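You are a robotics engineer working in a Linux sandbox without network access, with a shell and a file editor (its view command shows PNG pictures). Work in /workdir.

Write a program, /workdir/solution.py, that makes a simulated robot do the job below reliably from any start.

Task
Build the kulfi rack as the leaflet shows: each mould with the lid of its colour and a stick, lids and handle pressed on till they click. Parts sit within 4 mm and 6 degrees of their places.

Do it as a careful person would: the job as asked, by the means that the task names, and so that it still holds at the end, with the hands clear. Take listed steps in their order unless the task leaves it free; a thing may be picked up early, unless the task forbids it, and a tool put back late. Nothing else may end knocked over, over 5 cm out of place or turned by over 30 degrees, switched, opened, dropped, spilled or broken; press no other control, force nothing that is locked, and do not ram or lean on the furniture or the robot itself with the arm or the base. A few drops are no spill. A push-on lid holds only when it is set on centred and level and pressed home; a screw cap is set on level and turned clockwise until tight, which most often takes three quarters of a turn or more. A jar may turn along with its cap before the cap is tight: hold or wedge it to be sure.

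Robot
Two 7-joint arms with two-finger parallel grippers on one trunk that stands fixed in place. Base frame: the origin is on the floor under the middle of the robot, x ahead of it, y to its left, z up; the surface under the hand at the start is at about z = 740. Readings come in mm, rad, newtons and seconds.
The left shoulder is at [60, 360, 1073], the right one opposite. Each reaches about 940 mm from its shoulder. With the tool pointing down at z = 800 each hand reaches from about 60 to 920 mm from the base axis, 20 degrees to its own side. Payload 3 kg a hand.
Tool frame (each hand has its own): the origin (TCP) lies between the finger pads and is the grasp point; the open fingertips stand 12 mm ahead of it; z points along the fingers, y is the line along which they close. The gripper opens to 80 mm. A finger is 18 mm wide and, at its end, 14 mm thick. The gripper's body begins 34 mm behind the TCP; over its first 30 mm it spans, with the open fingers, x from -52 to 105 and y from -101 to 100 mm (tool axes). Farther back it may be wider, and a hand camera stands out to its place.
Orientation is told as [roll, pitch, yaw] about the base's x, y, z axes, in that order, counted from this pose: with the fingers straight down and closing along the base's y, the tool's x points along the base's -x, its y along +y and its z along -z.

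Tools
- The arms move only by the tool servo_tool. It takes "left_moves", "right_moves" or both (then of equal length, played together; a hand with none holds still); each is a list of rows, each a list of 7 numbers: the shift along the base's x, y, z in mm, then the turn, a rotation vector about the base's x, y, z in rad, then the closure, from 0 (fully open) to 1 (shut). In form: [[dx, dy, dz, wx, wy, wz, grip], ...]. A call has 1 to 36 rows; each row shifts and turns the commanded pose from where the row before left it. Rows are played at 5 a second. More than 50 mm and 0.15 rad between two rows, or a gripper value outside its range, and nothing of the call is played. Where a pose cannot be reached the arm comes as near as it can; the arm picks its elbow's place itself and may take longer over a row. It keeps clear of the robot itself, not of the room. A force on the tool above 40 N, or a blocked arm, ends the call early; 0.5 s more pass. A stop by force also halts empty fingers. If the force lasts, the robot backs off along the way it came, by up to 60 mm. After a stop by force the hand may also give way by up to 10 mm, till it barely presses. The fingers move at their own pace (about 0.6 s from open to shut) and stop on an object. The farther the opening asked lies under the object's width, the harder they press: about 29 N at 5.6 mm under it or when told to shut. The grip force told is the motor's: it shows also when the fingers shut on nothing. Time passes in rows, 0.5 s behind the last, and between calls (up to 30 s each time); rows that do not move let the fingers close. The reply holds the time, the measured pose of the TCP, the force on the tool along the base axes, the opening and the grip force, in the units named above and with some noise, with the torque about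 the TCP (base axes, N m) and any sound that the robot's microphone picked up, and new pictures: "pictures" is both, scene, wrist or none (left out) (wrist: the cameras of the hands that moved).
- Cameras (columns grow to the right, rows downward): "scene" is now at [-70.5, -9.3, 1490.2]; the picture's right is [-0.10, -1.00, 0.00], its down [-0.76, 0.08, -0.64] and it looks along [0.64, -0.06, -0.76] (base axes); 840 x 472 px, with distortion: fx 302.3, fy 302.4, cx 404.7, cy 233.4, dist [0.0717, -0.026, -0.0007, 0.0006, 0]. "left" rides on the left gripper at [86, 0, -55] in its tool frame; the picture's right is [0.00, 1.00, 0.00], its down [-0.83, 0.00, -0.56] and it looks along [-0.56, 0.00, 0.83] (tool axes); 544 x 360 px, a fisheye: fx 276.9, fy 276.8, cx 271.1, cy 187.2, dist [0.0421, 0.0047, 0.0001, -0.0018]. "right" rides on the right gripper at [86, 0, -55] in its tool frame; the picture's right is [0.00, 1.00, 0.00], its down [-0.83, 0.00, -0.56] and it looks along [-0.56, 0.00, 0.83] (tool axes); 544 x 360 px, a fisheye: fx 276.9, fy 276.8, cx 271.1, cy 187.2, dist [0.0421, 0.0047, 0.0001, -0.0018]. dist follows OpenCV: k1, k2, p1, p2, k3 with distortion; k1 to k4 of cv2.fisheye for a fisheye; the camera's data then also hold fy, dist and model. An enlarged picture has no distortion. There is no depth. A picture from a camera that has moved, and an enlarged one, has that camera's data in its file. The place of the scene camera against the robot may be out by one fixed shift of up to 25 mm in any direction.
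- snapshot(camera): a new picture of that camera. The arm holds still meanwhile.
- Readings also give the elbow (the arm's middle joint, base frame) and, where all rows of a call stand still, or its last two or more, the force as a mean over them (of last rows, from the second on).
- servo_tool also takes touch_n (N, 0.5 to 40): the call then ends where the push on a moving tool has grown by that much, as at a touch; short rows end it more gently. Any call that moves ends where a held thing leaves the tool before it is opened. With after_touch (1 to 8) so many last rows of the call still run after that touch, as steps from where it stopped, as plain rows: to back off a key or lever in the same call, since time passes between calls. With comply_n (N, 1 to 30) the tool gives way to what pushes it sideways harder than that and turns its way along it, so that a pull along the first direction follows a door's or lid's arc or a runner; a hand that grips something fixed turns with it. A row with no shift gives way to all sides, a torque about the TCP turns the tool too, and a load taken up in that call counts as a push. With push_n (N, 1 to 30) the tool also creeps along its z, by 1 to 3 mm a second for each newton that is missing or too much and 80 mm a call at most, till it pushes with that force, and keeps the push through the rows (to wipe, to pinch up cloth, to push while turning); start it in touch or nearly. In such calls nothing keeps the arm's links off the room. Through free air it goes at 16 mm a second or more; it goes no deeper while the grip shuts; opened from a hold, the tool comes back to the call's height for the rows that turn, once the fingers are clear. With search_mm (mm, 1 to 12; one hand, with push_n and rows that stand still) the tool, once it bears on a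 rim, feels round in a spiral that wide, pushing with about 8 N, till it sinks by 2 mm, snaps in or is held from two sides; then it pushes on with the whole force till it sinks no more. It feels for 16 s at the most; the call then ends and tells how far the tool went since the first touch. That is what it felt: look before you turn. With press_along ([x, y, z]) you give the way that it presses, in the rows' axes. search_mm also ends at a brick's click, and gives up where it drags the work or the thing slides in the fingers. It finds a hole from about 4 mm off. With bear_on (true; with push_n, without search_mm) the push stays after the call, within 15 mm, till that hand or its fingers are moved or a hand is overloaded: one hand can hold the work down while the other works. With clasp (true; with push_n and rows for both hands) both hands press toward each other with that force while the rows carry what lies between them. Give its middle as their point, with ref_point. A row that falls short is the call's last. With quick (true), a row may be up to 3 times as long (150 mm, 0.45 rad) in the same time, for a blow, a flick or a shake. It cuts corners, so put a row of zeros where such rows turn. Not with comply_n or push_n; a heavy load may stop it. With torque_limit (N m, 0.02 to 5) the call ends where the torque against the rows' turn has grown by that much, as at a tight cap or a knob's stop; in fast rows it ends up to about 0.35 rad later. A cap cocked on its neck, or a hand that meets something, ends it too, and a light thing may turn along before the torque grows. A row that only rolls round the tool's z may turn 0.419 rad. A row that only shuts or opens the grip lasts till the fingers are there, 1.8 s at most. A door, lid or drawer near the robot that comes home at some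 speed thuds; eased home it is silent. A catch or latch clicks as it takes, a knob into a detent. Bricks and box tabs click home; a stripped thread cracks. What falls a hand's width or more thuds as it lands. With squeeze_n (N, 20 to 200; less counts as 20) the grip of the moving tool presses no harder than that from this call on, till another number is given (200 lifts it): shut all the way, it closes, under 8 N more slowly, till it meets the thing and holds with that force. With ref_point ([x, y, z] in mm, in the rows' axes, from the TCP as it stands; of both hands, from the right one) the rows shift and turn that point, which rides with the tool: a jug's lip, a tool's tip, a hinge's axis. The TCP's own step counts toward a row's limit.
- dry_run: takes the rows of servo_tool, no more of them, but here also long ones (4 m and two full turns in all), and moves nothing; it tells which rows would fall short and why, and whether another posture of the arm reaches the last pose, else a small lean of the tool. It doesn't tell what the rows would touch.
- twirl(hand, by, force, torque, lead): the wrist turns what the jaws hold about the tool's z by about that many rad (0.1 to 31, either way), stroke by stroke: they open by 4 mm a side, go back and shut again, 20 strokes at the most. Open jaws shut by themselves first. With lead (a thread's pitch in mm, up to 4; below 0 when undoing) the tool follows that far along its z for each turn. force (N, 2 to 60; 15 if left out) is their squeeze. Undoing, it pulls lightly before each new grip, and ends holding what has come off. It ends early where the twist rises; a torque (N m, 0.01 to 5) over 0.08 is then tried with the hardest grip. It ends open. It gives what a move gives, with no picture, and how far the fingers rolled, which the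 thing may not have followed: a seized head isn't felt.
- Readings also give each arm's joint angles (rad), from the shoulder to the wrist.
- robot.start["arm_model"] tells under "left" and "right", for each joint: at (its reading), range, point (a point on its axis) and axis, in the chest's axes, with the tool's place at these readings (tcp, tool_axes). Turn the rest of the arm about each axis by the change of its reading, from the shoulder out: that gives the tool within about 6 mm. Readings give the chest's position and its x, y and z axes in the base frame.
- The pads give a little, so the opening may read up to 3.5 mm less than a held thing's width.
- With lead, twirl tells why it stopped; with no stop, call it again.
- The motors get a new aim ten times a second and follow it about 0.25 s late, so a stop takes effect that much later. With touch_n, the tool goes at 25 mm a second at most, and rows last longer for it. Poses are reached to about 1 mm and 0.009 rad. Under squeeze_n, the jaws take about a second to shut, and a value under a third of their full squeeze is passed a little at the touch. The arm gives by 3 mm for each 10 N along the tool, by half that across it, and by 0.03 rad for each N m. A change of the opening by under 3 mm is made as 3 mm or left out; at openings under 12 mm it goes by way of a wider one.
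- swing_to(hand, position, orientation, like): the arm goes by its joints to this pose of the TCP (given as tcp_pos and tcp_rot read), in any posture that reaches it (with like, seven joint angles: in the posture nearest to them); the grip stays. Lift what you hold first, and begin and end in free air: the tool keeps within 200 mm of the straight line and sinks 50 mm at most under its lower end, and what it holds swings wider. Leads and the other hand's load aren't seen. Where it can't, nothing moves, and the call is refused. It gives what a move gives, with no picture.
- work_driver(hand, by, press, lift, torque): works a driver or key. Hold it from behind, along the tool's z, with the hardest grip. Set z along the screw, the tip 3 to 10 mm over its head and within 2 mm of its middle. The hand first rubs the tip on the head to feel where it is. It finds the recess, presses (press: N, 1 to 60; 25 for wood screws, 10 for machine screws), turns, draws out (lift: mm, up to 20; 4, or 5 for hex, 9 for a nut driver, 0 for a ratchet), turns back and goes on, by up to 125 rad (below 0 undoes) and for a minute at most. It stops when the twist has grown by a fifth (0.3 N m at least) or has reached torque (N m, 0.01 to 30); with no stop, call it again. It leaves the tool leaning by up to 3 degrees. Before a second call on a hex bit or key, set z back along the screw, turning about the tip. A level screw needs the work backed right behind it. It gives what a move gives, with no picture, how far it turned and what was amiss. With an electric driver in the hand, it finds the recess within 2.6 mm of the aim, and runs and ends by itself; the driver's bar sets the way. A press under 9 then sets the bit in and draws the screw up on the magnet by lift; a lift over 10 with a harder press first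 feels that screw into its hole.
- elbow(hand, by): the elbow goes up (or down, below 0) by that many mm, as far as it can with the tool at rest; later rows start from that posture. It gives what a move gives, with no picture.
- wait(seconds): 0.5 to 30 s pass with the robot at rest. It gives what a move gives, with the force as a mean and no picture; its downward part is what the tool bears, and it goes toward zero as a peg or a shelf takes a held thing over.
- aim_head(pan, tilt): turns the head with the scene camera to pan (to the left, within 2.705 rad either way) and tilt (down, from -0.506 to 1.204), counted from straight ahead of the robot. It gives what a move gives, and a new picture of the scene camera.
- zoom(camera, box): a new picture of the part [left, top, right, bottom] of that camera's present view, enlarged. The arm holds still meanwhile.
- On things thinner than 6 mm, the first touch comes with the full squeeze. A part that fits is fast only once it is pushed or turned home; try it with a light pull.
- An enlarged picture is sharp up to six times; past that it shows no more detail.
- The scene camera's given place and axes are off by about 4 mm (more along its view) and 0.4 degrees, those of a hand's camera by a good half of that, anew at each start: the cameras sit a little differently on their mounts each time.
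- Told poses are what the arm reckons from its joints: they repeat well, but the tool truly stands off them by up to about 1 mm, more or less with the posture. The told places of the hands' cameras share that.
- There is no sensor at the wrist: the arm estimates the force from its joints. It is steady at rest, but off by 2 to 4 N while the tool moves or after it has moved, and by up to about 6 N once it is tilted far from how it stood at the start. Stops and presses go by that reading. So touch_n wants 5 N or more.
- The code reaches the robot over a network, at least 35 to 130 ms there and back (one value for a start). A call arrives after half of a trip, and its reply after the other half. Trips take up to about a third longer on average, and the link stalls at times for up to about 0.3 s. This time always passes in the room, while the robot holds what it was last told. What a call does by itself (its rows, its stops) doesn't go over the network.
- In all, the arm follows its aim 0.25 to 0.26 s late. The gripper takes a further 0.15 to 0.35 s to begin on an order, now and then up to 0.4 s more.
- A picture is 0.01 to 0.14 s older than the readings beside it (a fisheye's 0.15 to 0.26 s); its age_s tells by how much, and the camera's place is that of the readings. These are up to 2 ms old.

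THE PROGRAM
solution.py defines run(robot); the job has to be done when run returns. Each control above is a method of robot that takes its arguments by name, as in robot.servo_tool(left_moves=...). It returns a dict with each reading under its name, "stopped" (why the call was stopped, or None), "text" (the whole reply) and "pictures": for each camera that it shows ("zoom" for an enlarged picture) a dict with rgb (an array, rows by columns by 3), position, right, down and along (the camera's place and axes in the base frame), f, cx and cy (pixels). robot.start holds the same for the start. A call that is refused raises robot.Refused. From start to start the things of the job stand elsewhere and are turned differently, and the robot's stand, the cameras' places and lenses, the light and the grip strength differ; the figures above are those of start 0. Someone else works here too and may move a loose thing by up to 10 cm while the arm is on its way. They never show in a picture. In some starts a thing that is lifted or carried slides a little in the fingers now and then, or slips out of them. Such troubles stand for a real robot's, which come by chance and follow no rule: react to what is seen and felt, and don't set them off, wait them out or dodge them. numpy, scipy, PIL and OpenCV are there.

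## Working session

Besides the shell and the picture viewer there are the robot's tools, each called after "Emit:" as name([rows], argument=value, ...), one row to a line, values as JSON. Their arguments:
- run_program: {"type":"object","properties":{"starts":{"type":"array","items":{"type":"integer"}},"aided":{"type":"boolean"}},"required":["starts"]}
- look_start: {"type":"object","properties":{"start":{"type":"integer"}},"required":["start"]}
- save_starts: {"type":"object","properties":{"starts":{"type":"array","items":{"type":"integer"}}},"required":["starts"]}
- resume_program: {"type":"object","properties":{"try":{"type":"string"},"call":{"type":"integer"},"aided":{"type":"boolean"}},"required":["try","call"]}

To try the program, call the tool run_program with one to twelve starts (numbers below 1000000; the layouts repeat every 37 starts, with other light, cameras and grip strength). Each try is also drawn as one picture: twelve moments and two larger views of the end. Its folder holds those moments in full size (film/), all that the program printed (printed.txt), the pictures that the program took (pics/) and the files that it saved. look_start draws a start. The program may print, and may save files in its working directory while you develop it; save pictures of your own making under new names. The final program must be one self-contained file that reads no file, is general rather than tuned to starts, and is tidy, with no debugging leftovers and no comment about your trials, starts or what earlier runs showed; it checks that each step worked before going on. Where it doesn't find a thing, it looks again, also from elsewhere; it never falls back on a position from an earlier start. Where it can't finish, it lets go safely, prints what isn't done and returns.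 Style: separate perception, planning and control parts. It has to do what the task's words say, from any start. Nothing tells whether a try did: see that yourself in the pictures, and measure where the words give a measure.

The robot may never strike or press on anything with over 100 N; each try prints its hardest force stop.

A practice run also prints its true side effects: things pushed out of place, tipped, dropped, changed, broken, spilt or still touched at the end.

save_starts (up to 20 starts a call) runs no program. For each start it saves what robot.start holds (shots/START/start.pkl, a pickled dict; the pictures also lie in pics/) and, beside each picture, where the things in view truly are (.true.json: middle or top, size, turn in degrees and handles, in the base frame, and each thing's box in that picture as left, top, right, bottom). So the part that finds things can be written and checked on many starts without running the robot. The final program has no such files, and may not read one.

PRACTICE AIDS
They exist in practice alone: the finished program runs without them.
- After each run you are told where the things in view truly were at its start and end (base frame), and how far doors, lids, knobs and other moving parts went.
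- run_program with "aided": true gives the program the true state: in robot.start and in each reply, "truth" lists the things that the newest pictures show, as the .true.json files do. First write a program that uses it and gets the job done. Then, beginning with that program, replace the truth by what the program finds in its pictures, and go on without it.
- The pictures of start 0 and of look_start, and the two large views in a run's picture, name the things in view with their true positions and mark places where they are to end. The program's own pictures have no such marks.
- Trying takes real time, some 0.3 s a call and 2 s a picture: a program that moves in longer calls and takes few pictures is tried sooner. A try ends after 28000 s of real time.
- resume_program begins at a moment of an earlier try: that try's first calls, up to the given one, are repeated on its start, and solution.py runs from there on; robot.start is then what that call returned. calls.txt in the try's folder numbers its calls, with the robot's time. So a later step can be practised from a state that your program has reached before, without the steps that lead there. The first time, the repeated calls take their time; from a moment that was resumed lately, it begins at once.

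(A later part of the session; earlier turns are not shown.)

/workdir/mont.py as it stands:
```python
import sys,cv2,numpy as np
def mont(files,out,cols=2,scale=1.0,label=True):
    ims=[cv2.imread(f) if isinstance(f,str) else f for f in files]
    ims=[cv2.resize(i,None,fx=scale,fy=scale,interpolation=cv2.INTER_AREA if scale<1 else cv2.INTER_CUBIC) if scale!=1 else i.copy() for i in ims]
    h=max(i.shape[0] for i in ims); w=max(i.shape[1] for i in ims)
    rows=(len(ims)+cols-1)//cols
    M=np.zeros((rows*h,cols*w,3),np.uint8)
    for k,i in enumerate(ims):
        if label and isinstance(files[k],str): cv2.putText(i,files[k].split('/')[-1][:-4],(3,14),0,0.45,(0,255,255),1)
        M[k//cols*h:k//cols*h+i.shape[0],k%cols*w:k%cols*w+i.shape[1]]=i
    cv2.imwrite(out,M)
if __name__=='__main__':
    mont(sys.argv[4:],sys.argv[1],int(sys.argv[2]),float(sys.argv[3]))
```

Emit:
run_program(starts=[173,174,175,176,177,178,179,180,181,182,183,184])

```text
start 173: the program ran to its end; ended at 919 s after 475 calls; force stops 0; side effects: none; picture: runs/048_start173/film.png
truly, at the start (base frame, mm): kulfi rack base middle [637.0, -142.0, 753.0], turned -132.0 degrees; rack post middle [548.0, -370.0, 782.0], turned -150.0 degrees; rack post middle [486.0, -406.0, 782.0], turned -150.0 degrees; holed deck middle [483.0, -18.0, 762.0], turned -137.0 degrees; orange kulfi mould middle [623.0, 125.0, 782.0], turned 144.0 degrees; bamboo stick middle [583.0, -395.0, 810.0], turned -150.0 degrees; green kulfi mould middle [739.0, 19.0, 782.0], turned 92.0 degrees; bamboo stick middle [552.0, -414.0, 810.0], turned -150.0 degrees; pink kulfi mould middle [835.0, -28.0, 782.0], turned 130.0 degrees; bamboo stick middle [521.0, -432.0, 810.0], turned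 -150.0 degrees; purple kulfi mould middle [792.0, 109.0, 782.0], turned -89.0 degrees; bamboo stick middle [490.0, -450.0, 810.0], turned -150.0 degrees; orange mould lid middle [267.0, -255.0, 749.0], turned 62.0 degrees; green mould lid middle [343.0, -220.0, 749.0], turned -43.0 degrees; pink mould lid middle [384.0, -372.0, 749.0], turned -30.0 degrees; purple mould lid middle [449.0, -320.0, 749.0], turned -154.0 degrees
truly, at the end (base frame, mm): kulfi rack base middle [637.0, -142.0, 753.0], turned -132.0 degrees; rack post middle [555.0, -233.0, 784.0], turned -117.0 degrees; rack post middle [719.0, -52.0, 784.0], turned -63.0 degrees; holed deck middle [636.0, -143.0, 800.0], turned -132.0 degrees; orange kulfi mould middle [690.0, -83.0, 792.0], turned 152.0 degrees; bamboo stick middle [618.0, -163.0, 817.0], turned -146.0 degrees; green kulfi mould middle [654.0, -124.0, 792.0], turned 102.0 degrees; pink kulfi mould middle [617.0, -163.0, 792.0], turned 124.0 degrees; purple kulfi mould middle [583.0, -203.0, 792.0], turned -173.0 degrees; bamboo stick middle [583.0, -203.0, 817.0], turned -147.0 degrees; orange mould lid middle [690.0, -83.0, 837.0], turned 71.0 degrees; green mould lid middle [654.0, -124.0, 837.0], turned -44.0 degrees; pink mould lid middle [617.0, -163.0, 837.0], turned -20.0 degrees; purple mould lid middle [583.0, -203.0, 837.0], turned -158.0 degrees; bow handle middle [637.0, -142.0, 859.0], turned -132.0 degrees
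deck: the deck slipped out of the fingers
purple mould: the purple mould slipped out of the fingers
The rack is built.

start 174: the program ran to its end; ended at 794 s after 418 calls; force stops 0; side effects: none; picture: runs/048_start174/film.png
truly, at the start (base frame, mm): kulfi rack base middle [560.0, 31.0, 753.0], turned -86.0 degrees; rack post middle [594.0, -180.0, 782.0], turned -97.0 degrees; rack post middle [586.0, -252.0, 782.0], turned -97.0 degrees; holed deck middle [422.0, 35.0, 762.0], turned -90.0 degrees; orange kulfi mould middle [590.0, 274.0, 782.0], turned 66.0 degrees; bamboo stick middle [636.0, -167.0, 810.0], turned -97.0 degrees; green kulfi mould middle [440.0, 321.0, 782.0], turned 87.0 degrees; bamboo stick middle [632.0, -203.0, 810.0], turned -97.0 degrees; pink kulfi mould middle [516.0, 269.0, 782.0], turned 155.0 degrees; bamboo stick middle [628.0, -238.0, 810.0], turned -97.0 degrees; purple kulfi mould middle [552.0, 372.0, 782.0], turned -67.0 degrees; bamboo stick middle [624.0, -274.0, 810.0], turned -97.0 degrees; orange mould lid middle [406.0, -256.0, 749.0], turned -162.0 degrees; green mould lid middle [426.0, -159.0, 749.0], turned -120.0 degrees; pink mould lid middle [513.0, -254.0, 749.0], turned 151.0 degrees; purple mould lid middle [500.0, -161.0, 749.0], turned -88.0 degrees
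truly, at the end (base frame, mm): kulfi rack base middle [560.0, 31.0, 753.0], turned -86.0 degrees; rack post middle [568.0, -91.0, 784.0], turned -58.0 degrees; rack post middle [552.0, 152.0, 784.0], turned 42.0 degrees; holed deck middle [559.0, 30.0, 800.0], turned 94.0 degrees; orange kulfi mould middle [555.0, 111.0, 792.0], turned 76.0 degrees; bamboo stick middle [565.0, -51.0, 817.0], turned -86.0 degrees; green kulfi mould middle [558.0, 56.0, 792.0], turned 109.0 degrees; bamboo stick middle [560.0, 2.0, 817.0], turned -93.0 degrees; pink kulfi mould middle [560.0, 3.0, 792.0], turned 179.0 degrees; bamboo stick middle [558.0, 56.0, 817.0], turned -88.0 degrees; purple kulfi mould middle [565.0, -52.0, 792.0], turned -65.0 degrees; bamboo stick middle [556.0, 112.0, 817.0], turned -89.0 degrees; orange mould lid middle [555.0, 111.0, 837.0], turned -172.0 degrees; green mould lid middle [558.0, 56.0, 837.0], turned -114.0 degrees; pink mould lid middle [560.0, 3.0, 837.0], turned 178.0 degrees; purple mould lid middle [565.0, -52.0, 837.0], turned -85.0 degrees
orange lid: the orange lid is not where it was
The rack is built.

start 175: the program ran to its end; ended at 843 s after 434 calls; force stops 0; side effects: none; picture: runs/048_start175/film.png
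truly, at the start (base frame, mm): kulfi rack base middle [736.0, 33.0, 753.0], turned 30.0 degrees; rack post middle [587.0, -116.0, 782.0], turned -130.0 degrees; rack post middle [541.0, -172.0, 782.0], turned -130.0 degrees; holed deck middle [587.0, 130.0, 762.0], turned -133.0 degrees; orange kulfi mould middle [728.0, 268.0, 782.0], turned -100.0 degrees; bamboo stick middle [629.0, -128.0, 810.0], turned -130.0 degrees; green kulfi mould middle [859.0, 313.0, 782.0], turned -69.0 degrees; bamboo stick middle [606.0, -156.0, 810.0], turned -130.0 degrees; pink kulfi mould middle [943.0, 241.0, 782.0], turned 45.0 degrees; bamboo stick middle [583.0, -184.0, 810.0], turned -130.0 degrees; purple kulfi mould middle [913.0, 149.0, 782.0], turned -15.0 degrees; bamboo stick middle [560.0, -211.0, 810.0], turned -130.0 degrees; orange mould lid middle [443.0, -29.0, 749.0], turned 166.0 degrees; green mould lid middle [399.0, -110.0, 749.0], turned -151.0 degrees; pink mould lid middle [673.0, -319.0, 749.0], turned -32.0 degrees; purple mould lid middle [708.0, -195.0, 749.0], turned 37.0 degrees
truly, at the end (base frame, mm): kulfi rack base middle [736.0, 33.0, 753.0], turned 30.0 degrees; rack post middle [841.0, 95.0, 784.0], turned -97.0 degrees; rack post middle [630.0, -28.0, 784.0], turned 25.0 degrees; holed deck middle [736.0, 33.0, 800.0], turned 30.0 degrees; orange kulfi mould middle [807.0, 74.0, 792.0], turned -78.0 degrees; bamboo stick middle [807.0, 74.0, 817.0], turned -73.0 degrees; green kulfi mould middle [760.0, 46.0, 792.0], turned -72.0 degrees; bamboo stick middle [666.0, -9.0, 817.0], turned -124.0 degrees; pink kulfi mould middle [712.0, 18.0, 792.0], turned 122.0 degrees; bamboo stick middle [712.0, 18.0, 817.0], turned -133.0 degrees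; purple kulfi mould middle [666.0, -9.0, 792.0], turned 59.0 degrees; bamboo stick middle [760.0, 46.0, 817.0], turned -122.0 degrees; orange mould lid middle [807.0, 74.0, 837.0], turned 173.0 degrees; green mould lid middle [760.0, 46.0, 837.0], turned -174.0 degrees; pink mould lid middle [712.0, 18.0, 837.0], turned -23.0 degrees; purple mould lid middle [666.0, -9.0, 837.0], turned 6.0 degrees
pink lid: the right forearm has no room
The rack is built.

start 176: the program ran to its end; ended at 779 s after 408 calls; force stops 0; side effects: none; picture: runs/048_start176/film.png
truly, at the start (base frame, mm): kulfi rack base middle [596.0, 76.0, 753.0], turned 113.0 degrees; rack post middle [581.0, -172.0, 782.0], turned -108.0 degrees; rack post middle [558.0, -241.0, 782.0], turned -108.0 degrees; holed deck middle [404.0, 21.0, 762.0], turned -87.0 degrees; orange kulfi mould middle [646.0, 308.0, 782.0], turned -168.0 degrees; bamboo stick middle [624.0, -168.0, 810.0], turned -108.0 degrees; green kulfi mould middle [383.0, 299.0, 782.0], turned -59.0 degrees; bamboo stick middle [613.0, -202.0, 810.0], turned -108.0 degrees; pink kulfi mould middle [563.0, 327.0, 782.0], turned -60.0 degrees; bamboo stick middle [602.0, -236.0, 810.0], turned -108.0 degrees; purple kulfi mould middle [482.0, 346.0, 782.0], turned -123.0 degrees; bamboo stick middle [590.0, -270.0, 810.0], turned -108.0 degrees; orange mould lid middle [484.0, -279.0, 749.0], turned -84.0 degrees; green mould lid middle [459.0, -185.0, 749.0], turned 1.0 degrees; pink mould lid middle [794.0, -198.0, 749.0], turned -102.0 degrees; purple mould lid middle [710.0, -217.0, 749.0], turned -123.0 degrees
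truly, at the end (base frame, mm): kulfi rack base middle [596.0, 76.0, 753.0], turned 113.0 degrees; rack post middle [644.0, -36.0, 784.0], turned -53.0 degrees; holed deck middle [596.0, 76.0, 800.0], turned 113.0 degrees; orange kulfi mould middle [565.0, 150.0, 792.0], turned -168.0 degrees; bamboo stick middle [627.0, 2.0, 817.0], turned -106.0 degrees; green kulfi mould middle [585.0, 101.0, 792.0], turned -90.0 degrees; bamboo stick middle [605.0, 52.0, 817.0], turned -107.0 degrees; pink kulfi mould middle [605.0, 52.0, 792.0], turned -80.0 degrees; bamboo stick middle [586.0, 100.0, 817.0], turned -102.0 degrees; purple kulfi mould middle [626.0, 1.0, 792.0], turned -129.0 degrees; bamboo stick middle [565.0, 151.0, 817.0], turned -103.0 degrees; orange mould lid middle [565.0, 150.0, 837.0], turned -63.0 degrees; green mould lid middle [585.0, 101.0, 837.0], turned 15.0 degrees; pink mould lid middle [605.0, 52.0, 837.0], turned -75.0 degrees; purple mould lid middle [626.0, 1.0, 837.0], turned -121.0 degrees; bow handle middle [596.0, 76.0, 859.0], turned -67.0 degrees
The rack is built.

start 177: the program ran to its end; ended at 856 s after 436 calls; force stops 0; side effects: none; picture: runs/048_start177/film.png
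truly, at the start (base frame, mm): kulfi rack base middle [725.0, -5.0, 753.0], turned -129.0 degrees; rack post middle [582.0, -146.0, 782.0], turned -136.0 degrees; rack post middle [530.0, -196.0, 782.0], turned -136.0 degrees; holed deck middle [603.0, 73.0, 762.0], turned -133.0 degrees; orange kulfi mould middle [784.0, 203.0, 782.0], turned -44.0 degrees; bamboo stick middle [623.0, -163.0, 810.0], turned -136.0 degrees; green kulfi mould middle [802.0, 315.0, 782.0], turned 146.0 degrees; bamboo stick middle [597.0, -187.0, 810.0], turned -136.0 degrees; pink kulfi mould middle [866.0, 181.0, 782.0], turned 87.0 degrees; bamboo stick middle [571.0, -212.0, 810.0], turned -136.0 degrees; purple kulfi mould middle [917.0, 124.0, 782.0], turned -51.0 degrees; bamboo stick middle [545.0, -237.0, 810.0], turned -136.0 degrees; orange mould lid middle [391.0, -134.0, 749.0], turned -66.0 degrees; green mould lid middle [442.0, -69.0, 749.0], turned -132.0 degrees; pink mould lid middle [446.0, -189.0, 749.0], turned -156.0 degrees; purple mould lid middle [397.0, -3.0, 749.0], turned 88.0 degrees
truly, at the end (base frame, mm): kulfi rack base middle [725.0, -5.0, 753.0], turned -129.0 degrees; rack post middle [801.0, 90.0, 784.0], turned -144.0 degrees; rack post middle [649.0, -100.0, 784.0], turned 83.0 degrees; holed deck middle [725.0, -4.0, 800.0], turned 51.0 degrees; orange kulfi mould middle [776.0, 59.0, 792.0], turned -43.0 degrees; bamboo stick middle [675.0, -66.0, 817.0], turned -137.0 degrees; green kulfi mould middle [743.0, 16.0, 792.0], turned 171.0 degrees; bamboo stick middle [707.0, -25.0, 817.0], turned -138.0 degrees; pink kulfi mould middle [707.0, -25.0, 792.0], turned 165.0 degrees; bamboo stick middle [743.0, 16.0, 817.0], turned -137.0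 degrees; purple kulfi mould middle [675.0, -67.0, 792.0], turned 39.0 degrees; bamboo stick middle [776.0, 58.0, 817.0], turned -137.0 degrees; orange mould lid middle [776.0, 59.0, 837.0], turned -124.0 degrees; green mould lid middle [743.0, 16.0, 837.0], turned 167.0 degrees; pink mould lid middle [707.0, -25.0, 837.0], turned 180.0 degrees; purple mould lid middle [675.0, -67.0, 837.0], turned 81.0 degrees
green lid: the green lid is not where it was
The rack is built.

start 178: the program ran to its end; ended at 779 s after 403 calls; force stops 0; side effects: none; picture: runs/048_start178/film.png
truly, at the start (base frame, mm): kulfi rack base middle [699.0, -13.0, 753.0], turned -137.0 degrees; rack post middle [633.0, -255.0, 782.0], turned -112.0 degrees; rack post middle [606.0, -321.0, 782.0], turned -112.0 degrees; holed deck middle [606.0, 80.0, 762.0], turned -135.0 degrees; orange kulfi mould middle [799.0, 282.0, 782.0], turned 82.0 degrees; bamboo stick middle [677.0, -253.0, 810.0], turned -112.0 degrees; green kulfi mould middle [827.0, 128.0, 782.0], turned 97.0 degrees; bamboo stick middle [663.0, -286.0, 810.0], turned -112.0 degrees; pink kulfi mould middle [894.0, 195.0, 782.0], turned 171.0 degrees; bamboo stick middle [650.0, -320.0, 810.0], turned -112.0 degrees; purple kulfi mould middle [743.0, 227.0, 782.0], turned -173.0 degrees; bamboo stick middle [636.0, -353.0, 810.0], turned -112.0 degrees; orange mould lid middle [415.0, -120.0, 749.0], turned 92.0 degrees; green mould lid middle [450.0, -21.0, 749.0], turned 41.0 degrees; pink mould lid middle [548.0, -214.0, 749.0], turned 45.0 degrees; purple mould lid middle [537.0, -136.0, 749.0], turned -46.0 degrees
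truly, at the end (base frame, mm): kulfi rack base middle [699.0, -13.0, 753.0], turned -137.0 degrees; rack post middle [788.0, 71.0, 784.0], turned -62.0 degrees; rack post middle [611.0, -97.0, 784.0], turned -37.0 degrees; holed deck middle [700.0, -13.0, 800.0], turned 43.0 degrees; orange kulfi mould middle [760.0, 42.0, 792.0], turned 1.0 degrees; bamboo stick middle [760.0, 42.0, 817.0], turned -109.0 degrees; green kulfi mould middle [720.0, 6.0, 792.0], turned 176.0 degrees; bamboo stick middle [720.0, 7.0, 817.0], turned -108.0 degrees; pink kulfi mould middle [679.0, -32.0, 792.0], turned -98.0 degrees; bamboo stick middle [642.0, -69.0, 817.0], turned -113.0 degrees; purple kulfi mould middle [642.0, -69.0, 792.0], turned 164.0 degrees; bamboo stick middle [679.0, -32.0, 817.0], turned -114.0 degrees; orange mould lid middle [760.0, 42.0, 837.0], turned 65.0 degrees; green mould lid middle [720.0, 6.0, 837.0], turned 41.0 degrees; pink mould lid middle [679.0, -32.0, 837.0], turned 46.0 degrees; purple mould lid middle [642.0, -69.0, 837.0], turned -41.0 degrees
The rack is built.

start 179: the program ran to its end; ended at 775 s after 404 calls; force stops 0; side effects: none; picture: runs/048_start179/film.png
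truly, at the start (base frame, mm): kulfi rack base middle [671.0, 14.0, 753.0], turned -131.0 degrees; rack post middle [640.0, -218.0, 782.0], turned -110.0 degrees; rack post middle [615.0, -286.0, 782.0], turned -110.0 degrees; holed deck middle [555.0, 128.0, 762.0], turned -134.0 degrees; orange kulfi mould middle [785.0, 273.0, 782.0], turned 69.0 degrees; bamboo stick middle [684.0, -216.0, 810.0], turned -110.0 degrees; green kulfi mould middle [692.0, 262.0, 782.0], turned 132.0 degrees; bamboo stick middle [671.0, -249.0, 810.0], turned -110.0 degrees; pink kulfi mould middle [921.0, 195.0, 782.0], turned -68.0 degrees; bamboo stick middle [659.0, -283.0, 810.0], turned -110.0 degrees; purple kulfi mould middle [790.0, 185.0, 782.0], turned -41.0 degrees; bamboo stick middle [646.0, -317.0, 810.0], turned -110.0 degrees; orange mould lid middle [441.0, -72.0, 749.0], turned 32.0 degrees; green mould lid middle [382.0, -24.0, 749.0], turned -57.0 degrees; pink mould lid middle [568.0, -171.0, 749.0], turned 9.0 degrees; purple mould lid middle [486.0, -136.0, 749.0], turned -66.0 degrees
truly, at the end (base frame, mm): kulfi rack base middle [672.0, 14.0, 753.0], turned -131.0 degrees; rack post middle [752.0, 106.0, 784.0], turned -11.0 degrees; rack post middle [591.0, -78.0, 784.0], turned -110.0 degrees; holed deck middle [672.0, 15.0, 800.0], turned 49.0 degrees; orange kulfi mould middle [726.0, 75.0, 792.0], turned 69.0 degrees; bamboo stick middle [619.0, -47.0, 817.0], turned -114.0 degrees; green kulfi mould middle [690.0, 35.0, 792.0], turned 94.0 degrees; bamboo stick middle [690.0, 35.0, 817.0], turned -102.0 degrees; pink kulfi mould middle [655.0, -5.0, 792.0], turned -9.0 degrees; bamboo stick middle [726.0, 75.0, 817.0], turned -111.0 degrees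; purple kulfi mould middle [619.0, -47.0, 792.0], turned -43.0 degrees; bamboo stick middle [655.0, -5.0, 817.0], turned -108.0 degrees; orange mould lid middle [726.0, 75.0, 837.0], turned 27.0 degrees; green mould lid middle [690.0, 35.0, 837.0], turned -66.0 degrees; pink mould lid middle [655.0, -5.0, 837.0], turned 11.0 degrees; purple mould lid middle [619.0, -47.0, 837.0], turned -65.0 degrees
The rack is built.

start 180: the program ran to its end; ended at 826 s after 429 calls; force stops 0; side effects: none; picture: runs/048_start180/film.png
truly, at the start (base frame, mm): kulfi rack base middle [749.0, -92.0, 753.0], turned -135.0 degrees; rack post middle [591.0, -289.0, 782.0], turned -131.0 degrees; rack post middle [544.0, -344.0, 782.0], turned -131.0 degrees; holed deck middle [591.0, 7.0, 762.0], turned -135.0 degrees; orange kulfi mould middle [910.0, 46.0, 782.0], turned 83.0 degrees; bamboo stick middle [633.0, -302.0, 810.0], turned -131.0 degrees; green kulfi mould middle [718.0, 163.0, 782.0], turned -38.0 degrees; bamboo stick middle [610.0, -329.0, 810.0], turned -131.0 degrees; pink kulfi mould middle [812.0, 112.0, 782.0], turned -77.0 degrees; bamboo stick middle [586.0, -356.0, 810.0], turned -131.0 degrees; purple kulfi mould middle [797.0, 213.0, 782.0], turned 157.0 degrees; bamboo stick middle [562.0, -383.0, 810.0], turned -131.0 degrees; orange mould lid middle [413.0, -239.0, 749.0], turned 16.0 degrees; green mould lid middle [431.0, -114.0, 749.0], turned 89.0 degrees; pink mould lid middle [502.0, -274.0, 749.0], turned 96.0 degrees; purple mould lid middle [570.0, -193.0, 749.0], turned -129.0 degrees
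truly, at the end (base frame, mm): kulfi rack base middle [749.0, -92.0, 753.0], turned -135.0 degrees; rack post middle [663.0, -178.0, 784.0], turned -98.0 degrees; rack post middle [836.0, -6.0, 784.0], turned -53.0 degrees; holed deck middle [750.0, -92.0, 800.0], turned 45.0 degrees; orange kulfi mould middle [807.0, -36.0, 792.0], turned 73.0 degrees; bamboo stick middle [807.0, -36.0, 817.0], turned -122.0 degrees; green kulfi mould middle [770.0, -73.0, 792.0], turned -35.0 degrees; bamboo stick middle [770.0, -73.0, 817.0], turned -137.0 degrees; pink kulfi mould middle [730.0, -111.0, 792.0], turned -77.0 degrees; bamboo stick middle [693.0, -150.0, 817.0], turned -135.0 degrees; purple kulfi mould middle [693.0, -150.0, 792.0], turned 158.0 degrees; bamboo stick middle [730.0, -111.0, 817.0], turned -135.0 degrees; orange mould lid middle [807.0, -36.0, 837.0], turned 117.0 degrees; green mould lid middle [770.0, -73.0, 837.0], turned 71.0 degrees; pink mould lid middle [730.0, -111.0, 837.0], turned 84.0 degrees; purple mould lid middle [693.0, -150.0, 837.0], turned -127.0 degrees
The rack is built.

start 181: the program ran to its end; ended at 784 s after 405 calls; force stops 0; side effects: none; picture: runs/048_start181/film.png
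truly, at the start (base frame, mm): kulfi rack base middle [665.0, 29.0, 753.0], turned -86.0 degrees; rack post middle [710.0, -171.0, 782.0], turned -92.0 degrees; rack post middle [707.0, -243.0, 782.0], turned -92.0 degrees; holed deck middle [522.0, 35.0, 762.0], turned -90.0 degrees; orange kulfi mould middle [687.0, 258.0, 782.0], turned 73.0 degrees; bamboo stick middle [750.0, -155.0, 810.0], turned -92.0 degrees; green kulfi mould middle [655.0, 345.0, 782.0], turned 7.0 degrees; bamboo stick middle [749.0, -191.0, 810.0], turned -92.0 degrees; pink kulfi mould middle [532.0, 299.0, 782.0], turned -94.0 degrees; bamboo stick middle [748.0, -227.0, 810.0], turned -92.0 degrees; purple kulfi mould middle [599.0, 234.0, 782.0], turned 94.0 degrees; bamboo stick middle [746.0, -263.0, 810.0], turned -92.0 degrees; orange mould lid middle [634.0, -253.0, 749.0], turned 73.0 degrees; green mould lid middle [511.0, -156.0, 749.0], turned 115.0 degrees; pink mould lid middle [866.0, -156.0, 749.0], turned -154.0 degrees; purple mould lid middle [607.0, -165.0, 749.0], turned -90.0 degrees
truly, at the end (base frame, mm): kulfi rack base middle [665.0, 29.0, 753.0], turned -87.0 degrees; rack post middle [658.0, 151.0, 784.0], turned -33.0 degrees; rack post middle [672.0, -92.0, 784.0], turned -84.0 degrees; holed deck middle [665.0, 29.0, 800.0], turned 93.0 degrees; orange kulfi mould middle [662.0, 110.0, 792.0], turned 103.0 degrees; bamboo stick middle [670.0, -54.0, 817.0], turned -89.0 degrees; green kulfi mould middle [665.0, 56.0, 792.0], turned 15.0 degrees; bamboo stick middle [667.0, 1.0, 817.0], turned -88.0 degrees; pink kulfi mould middle [667.0, 2.0, 792.0], turned -78.0 degrees; bamboo stick middle [665.0, 56.0, 817.0], turned -88.0 degrees; purple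 kulfi mould middle [669.0, -53.0, 792.0], turned 102.0 degrees; bamboo stick middle [662.0, 110.0, 817.0], turned -96.0 degrees; orange mould lid middle [662.0, 110.0, 837.0], turned 96.0 degrees; green mould lid middle [665.0, 56.0, 837.0], turned 111.0 degrees; pink mould lid middle [667.0, 2.0, 837.0], turned -111.0 degrees; purple mould lid middle [669.0, -53.0, 837.0], turned -88.0 degrees
The rack is built.

start 182: the program ran to its end; ended at 1231 s after 680 calls; force stops 0; side effects: none; picture: runs/048_start182/film.png
truly, at the start (base frame, mm): kulfi rack base middle [606.0, -9.0, 753.0], turned -95.0 degrees; rack post middle [597.0, -236.0, 782.0], turned -79.0 degrees; rack post middle [610.0, -307.0, 782.0], turned -79.0 degrees; holed deck middle [467.0, -3.0, 762.0], turned -92.0 degrees; orange kulfi mould middle [669.0, 205.0, 782.0], turned 128.0 degrees; bamboo stick middle [633.0, -211.0, 810.0], turned -79.0 degrees; green kulfi mould middle [544.0, 257.0, 782.0], turned -160.0 degrees; bamboo stick middle [639.0, -246.0, 810.0], turned -79.0 degrees; pink kulfi mould middle [691.0, 279.0, 782.0], turned 104.0 degrees; bamboo stick middle [646.0, -282.0, 810.0], turned -79.0 degrees; purple kulfi mould middle [469.0, 247.0, 782.0], turned -29.0 degrees; bamboo stick middle [653.0, -317.0, 810.0], turned -79.0 degrees; orange mould lid middle [433.0, -310.0, 749.0], turned 68.0 degrees; green mould lid middle [446.0, -214.0, 749.0], turned 170.0 degrees; pink mould lid middle [524.0, -300.0, 749.0], turned 146.0 degrees; purple mould lid middle [517.0, -214.0, 749.0], turned 78.0 degrees
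truly, at the end (base frame, mm): kulfi rack base middle [606.0, -9.0, 753.0], turned -95.0 degrees; rack post middle [595.0, -131.0, 784.0], turned 152.0 degrees; rack post middle [617.0, 112.0, 784.0], turned 16.0 degrees; holed deck middle [606.0, -9.0, 800.0], turned 85.0 degrees; orange kulfi mould middle [615.0, 72.0, 792.0], turned 145.0 degrees; bamboo stick middle [603.0, -36.0, 817.0], turned -80.0 degrees; green kulfi mould middle [609.0, 18.0, 792.0], turned 89.0 degrees; bamboo stick middle [609.0, 17.0, 817.0], turned -81.0 degrees; pink kulfi mould middle [603.0, -36.0, 792.0], turned 117.0 degrees; bamboo stick middle [615.0, 72.0, 818.0], turned -81.0 degrees; purple kulfi mould middle [598.0, -90.0, 792.0], turned -12.0 degrees; bamboo stick middle [597.0, -90.0, 817.0], turned -90.0 degrees; orange mould lid middle [615.0, 72.0, 837.0], turned 79.0 degrees; green mould lid middle [609.0, 18.0, 837.0], turned 173.0 degrees; pink mould lid middle [603.0, -36.0, 837.0], turned 146.0 degrees; purple mould lid middle [598.0, -90.0, 837.0], turned 79.0 degrees
orange stick: the stick does not go in
orange stick: the stick does not go in
orange stick: the stick does not go in
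orange stick: the stick is not in
orange stick: the stick does not go in
orange stick: the stick does not go in
orange stick: the stick does not go in
orange stick: the stick is not in
orange stick: the stick does not go in
orange stick: the stick does not go in
orange stick: the stick does not go in
orange stick: the stick is not in
orange stick: the stick does not go in
orange stick: the stick does not go in
orange stick: the stick does not go in
orange stick: the stick is not in
orange stick: the stick does not find its hole
orange stick: the stick does not find its hole
orange stick: the stick does not go in
orange stick: the stick is not in
The rack is built.

start 183: the program ran to its end; ended at 901 s after 455 calls; force stops 0; side effects: none; picture: runs/048_start183/film.png
truly, at the start (base frame, mm): kulfi rack base middle [530.0, 344.0, 753.0], turned -74.0 degrees; rack post middle [543.0, 109.0, 782.0], turned -86.0 degrees; rack post middle [549.0, 37.0, 782.0], turned -86.0 degrees; holed deck middle [363.0, 337.0, 762.0], turned -92.0 degrees; orange kulfi mould middle [483.0, 560.0, 782.0], turned 168.0 degrees; bamboo stick middle [582.0, 130.0, 810.0], turned -86.0 degrees; green kulfi mould middle [434.0, 640.0, 782.0], turned 175.0 degrees; bamboo stick middle [585.0, 94.0, 810.0], turned -86.0 degrees; pink kulfi mould middle [591.0, 583.0, 782.0], turned -35.0 degrees; bamboo stick middle [587.0, 58.0, 810.0], turned -86.0 degrees; purple kulfi mould middle [365.0, 577.0, 782.0], turned -119.0 degrees; bamboo stick middle [590.0, 22.0, 810.0], turned -86.0 degrees; orange mould lid middle [761.0, 73.0, 749.0], turned 65.0 degrees; green mould lid middle [341.0, 92.0, 749.0], turned -178.0 degrees; pink mould lid middle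 [454.0, 64.0, 749.0], turned -176.0 degrees; purple mould lid middle [424.0, 150.0, 749.0], turned -109.0 degrees
truly, at the end (base frame, mm): kulfi rack base middle [530.0, 344.0, 753.0], turned -74.0 degrees; rack post middle [563.0, 227.0, 784.0], turned 172.0 degrees; holed deck middle [530.0, 344.0, 800.0], turned -74.0 degrees; orange kulfi mould middle [507.0, 421.0, 792.0], turned 163.0 degrees; bamboo stick middle [507.0, 421.0, 817.0], turned -31.0 degrees; green kulfi mould middle [523.0, 370.0, 792.0], turned 149.0 degrees; bamboo stick middle [524.0, 370.0, 817.0], turned -80.0 degrees; pink kulfi mould middle [536.0, 318.0, 792.0], turned -51.0 degrees; bamboo stick middle [536.0, 318.0, 817.0], turned -87.0 degrees; purple kulfi mould middle [552.0, 267.0, 792.0], turned -94.0 degrees; bamboo stick middle [552.0, 267.0, 817.0], turned -82.0 degrees; orange mould lid middle [507.0, 421.0, 837.0], turned 54.0 degrees; green mould lid middle [523.0, 370.0, 837.0], turned -177.0 degrees; pink mould lid middle [536.0, 318.0, 837.0], turned -170.0 degrees; purple mould lid middle [552.0, 267.0, 837.0], turned -106.0 degrees; bow handle middle [530.0, 344.0, 859.0], turned -75.0 degrees
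The rack is built.

start 184: the program ran to its end; ended at 787 s after 410 calls; force stops 0; side effects: none; picture: runs/048_start184/film.png
truly, at the start (base frame, mm): kulfi rack base middle [662.0, 16.0, 753.0], turned -138.0 degrees; rack post middle [570.0, -176.0, 782.0], turned -136.0 degrees; rack post middle [518.0, -226.0, 782.0], turned -136.0 degrees; holed deck middle [601.0, 160.0, 762.0], turned -136.0 degrees; orange kulfi mould middle [798.0, 304.0, 782.0], turned -121.0 degrees; bamboo stick middle [611.0, -192.0, 810.0], turned -136.0 degrees; green kulfi mould middle [921.0, 213.0, 782.0], turned -61.0 degrees; bamboo stick middle [585.0, -217.0, 810.0], turned -136.0 degrees; pink kulfi mould middle [809.0, 29.0, 782.0], turned -121.0 degrees; bamboo stick middle [559.0, -242.0, 810.0], turned -136.0 degrees; purple kulfi mould middle [862.0, 103.0, 782.0], turned -107.0 degrees; bamboo stick middle [533.0, -267.0, 810.0], turned -136.0 degrees; orange mould lid middle [482.0, -97.0, 749.0], turned -15.0 degrees; green mould lid middle [393.0, -49.0, 749.0], turned -145.0 degrees; pink mould lid middle [629.0, -276.0, 749.0], turned 91.0 degrees; purple mould lid middle [399.0, -155.0, 749.0], turned -40.0 degrees
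truly, at the end (base frame, mm): kulfi rack base middle [662.0, 16.0, 753.0], turned -138.0 degrees; rack post middle [753.0, 96.0, 784.0], turned -116.0 degrees; rack post middle [571.0, -65.0, 784.0], turned -78.0 degrees; holed deck middle [662.0, 15.0, 800.0], turned 41.0 degrees; orange kulfi mould middle [724.0, 68.0, 792.0], turned -105.0 degrees; bamboo stick middle [601.0, -40.0, 817.0], turned -137.0 degrees; green kulfi mould middle [683.0, 33.0, 792.0], turned 14.0 degrees; bamboo stick middle [642.0, -3.0, 817.0], turned -137.0 degrees; pink kulfi mould middle [642.0, -3.0, 792.0], turned -58.0 degrees; bamboo stick middle [724.0, 68.0, 817.0], turned -139.0 degrees; purple kulfi mould middle [601.0, -39.0, 792.0], turned -63.0 degrees; bamboo stick middle [683.0, 33.0, 817.0], turned -137.0 degrees; orange mould lid middle [724.0, 68.0, 837.0], turned -13.0 degrees; green mould lid middle [683.0, 33.0, 837.0], turned -147.0 degrees; pink mould lid middle [642.0, -3.0, 837.0], turned 66.0 degrees; purple mould lid middle [601.0, -39.0, 837.0], turned -45.0 degrees
The rack is built.
```

```bash
cd /workdir; fs=""; for n in $(seq 173 184); do fs="$fs $(ls runs/048_start$n/pics/*.png | tail -1)"; done; echo $fs; python3 mont.py /tmp/h.png 4 0.62 $fs; ls runs/048_start182/film; grep -n "" runs/048_start182/calls.txt | sed -n 300,420p | cut -c1-220
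```

```text
runs/048_start173/pics/520_zoom.png runs/048_start174/pics/460_zoom.png runs/048_start175/pics/479_zoom.png runs/048_start176/pics/450_zoom.png runs/048_start177/pics/478_zoom.png runs/048_start178/pics/446_zoom.png runs/048_start179/pics/447_zoom.png runs/048_start180/pics/472_zoom.png runs/048_start181/pics/446_zoom.png runs/048_start182/pics/729_zoom.png runs/048_start183/pics/499_zoom.png runs/048_start184/pics/452_zoom.png
00_0s.png
01_60s.png
02_96s.png
03_146s.png
04_220s.png
05_285s.png
06_405s.png
07_507s.png
08_701s.png
09_962s.png
10_1070s.png
11_1231s.png
300:300 629.4 s servo_tool
301:301 632.3 s servo_tool
302:302 634.9 s servo_tool
303:303 635.9 s servo_tool
304:304 637.0 s servo_tool
305:305 638.4 s servo_tool
306:306 640.0 s servo_tool
307:307 641.5 s servo_tool
308:308 641.6 s zoom
309:309 642.4 s dry_run
310:310 645.8 s servo_tool
311:311 646.0 s zoom
312:312 647.3 s servo_tool
313:313 649.2 s servo_tool
314:314 650.2 s servo_tool
315:315 651.8 s servo_tool
316:316 653.9 s servo_tool
317:317 654.0 s dry_run
318:318 660.9 s servo_tool
319:319 661.1 s zoom
320:320 663.5 s servo_tool
321:321 664.5 s servo_tool
322:322 665.6 s servo_tool
323:323 668.2 s servo_tool
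324:324 669.4 s servo_tool
325:325 671.5 s servo_tool
326:326 671.6 s dry_run
327:327 673.0 s servo_tool
328:328 673.2 s zoom
329:329 675.6 s servo_tool
330:330 676.6 s servo_tool
331:331 679.3 s servo_tool
332:332 680.5 s servo_tool
333:333 682.5 s servo_tool
334:334 682.7 s dry_run
335:335 684.1 s servo_tool
336:336 684.3 s zoom
337:337 686.8 s servo_tool
338:338 687.8 s servo_tool
339:339 688.9 s servo_tool
340:340 691.5 s servo_tool
341:341 692.7 s servo_tool
342:342 694.7 s servo_tool
343:343 695.1 s dry_run
344:344 701.0 s servo_tool
345:345 701.1 s zoom
346:346 703.8 s servo_tool
347:347 705.9 s servo_tool
348:348 707.9 s servo_tool
349:349 709.0 s servo_tool
350:350 710.6 s servo_tool
351:351 712.2 s servo_tool
352:352 713.5 s servo_tool
353:353 713.6 s zoom
354:354 714.3 s dry_run
355:355 716.4 s servo_tool
356:356 716.5 s zoom
357:357 717.9 s servo_tool
358:358 719.8 s servo_tool
359:359 720.8 s servo_tool
360:360 722.6 s servo_tool
361:361 724.6 s servo_tool
362:362 724.8 s dry_run
363:363 731.5 s servo_tool
364:364 731.6 s zoom
365:365 734.0 s servo_tool
366:366 735.1 s servo_tool
367:367 736.1 s servo_tool
368:368 738.8 s servo_tool
369:369 740.0 s servo_tool
370:370 742.0 s servo_tool
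371:371 742.2 s dry_run
372:372 743.6 s servo_tool
373:373 743.7 s zoom
374:374 746.1 s servo_tool
375:375 747.2 s servo_tool
376:376 748.2 s servo_tool
377:377 750.6 s servo_tool
378:378 751.9 s servo_tool
379:379 753.9 s servo_tool
380:380 754.1 s dry_run
381:381 755.5 s servo_tool
382:382 755.7 s zoom
383:383 758.0 s servo_tool
384:384 759.0 s servo_tool
385:385 760.1 s servo_tool
386:386 762.7 s servo_tool
387:387 764.4 s servo_tool
388:388 766.7 s servo_tool
389:389 767.0 s dry_run
390:390 772.5 s servo_tool
391:391 772.6 s zoom
392:392 775.4 s servo_tool
393:393 777.4 s servo_tool
394:394 779.4 s servo_tool
395:395 780.4 s servo_tool
396:396 782.0 s servo_tool
397:397 783.7 s servo_tool
398:398 784.9 s servo_tool
399:399 785.0 s zoom
400:400 785.8 s dry_run
401:401 787.8 s servo_tool
402:402 787.9 s zoom
403:403 789.3 s servo_tool
404:404 791.1 s servo_tool
405:405 792.2 s servo_tool
406:406 794.0 s servo_tool
407:407 796.1 s servo_tool
408:408 796.2 s dry_run
409:409 802.5 s servo_tool
410:410 802.7 s zoom
411:411 805.1 s servo_tool
412:412 807.5 s servo_tool
413:413 808.7 s servo_tool
414:414 810.7 s servo_tool
415:415 810.9 s dry_run
416:416 812.3 s servo_tool
417:417 812.5 s zoom
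418:418 814.9 s servo_tool
419:419 815.9 s servo_tool
420:420 817.0 s servo_tool
```

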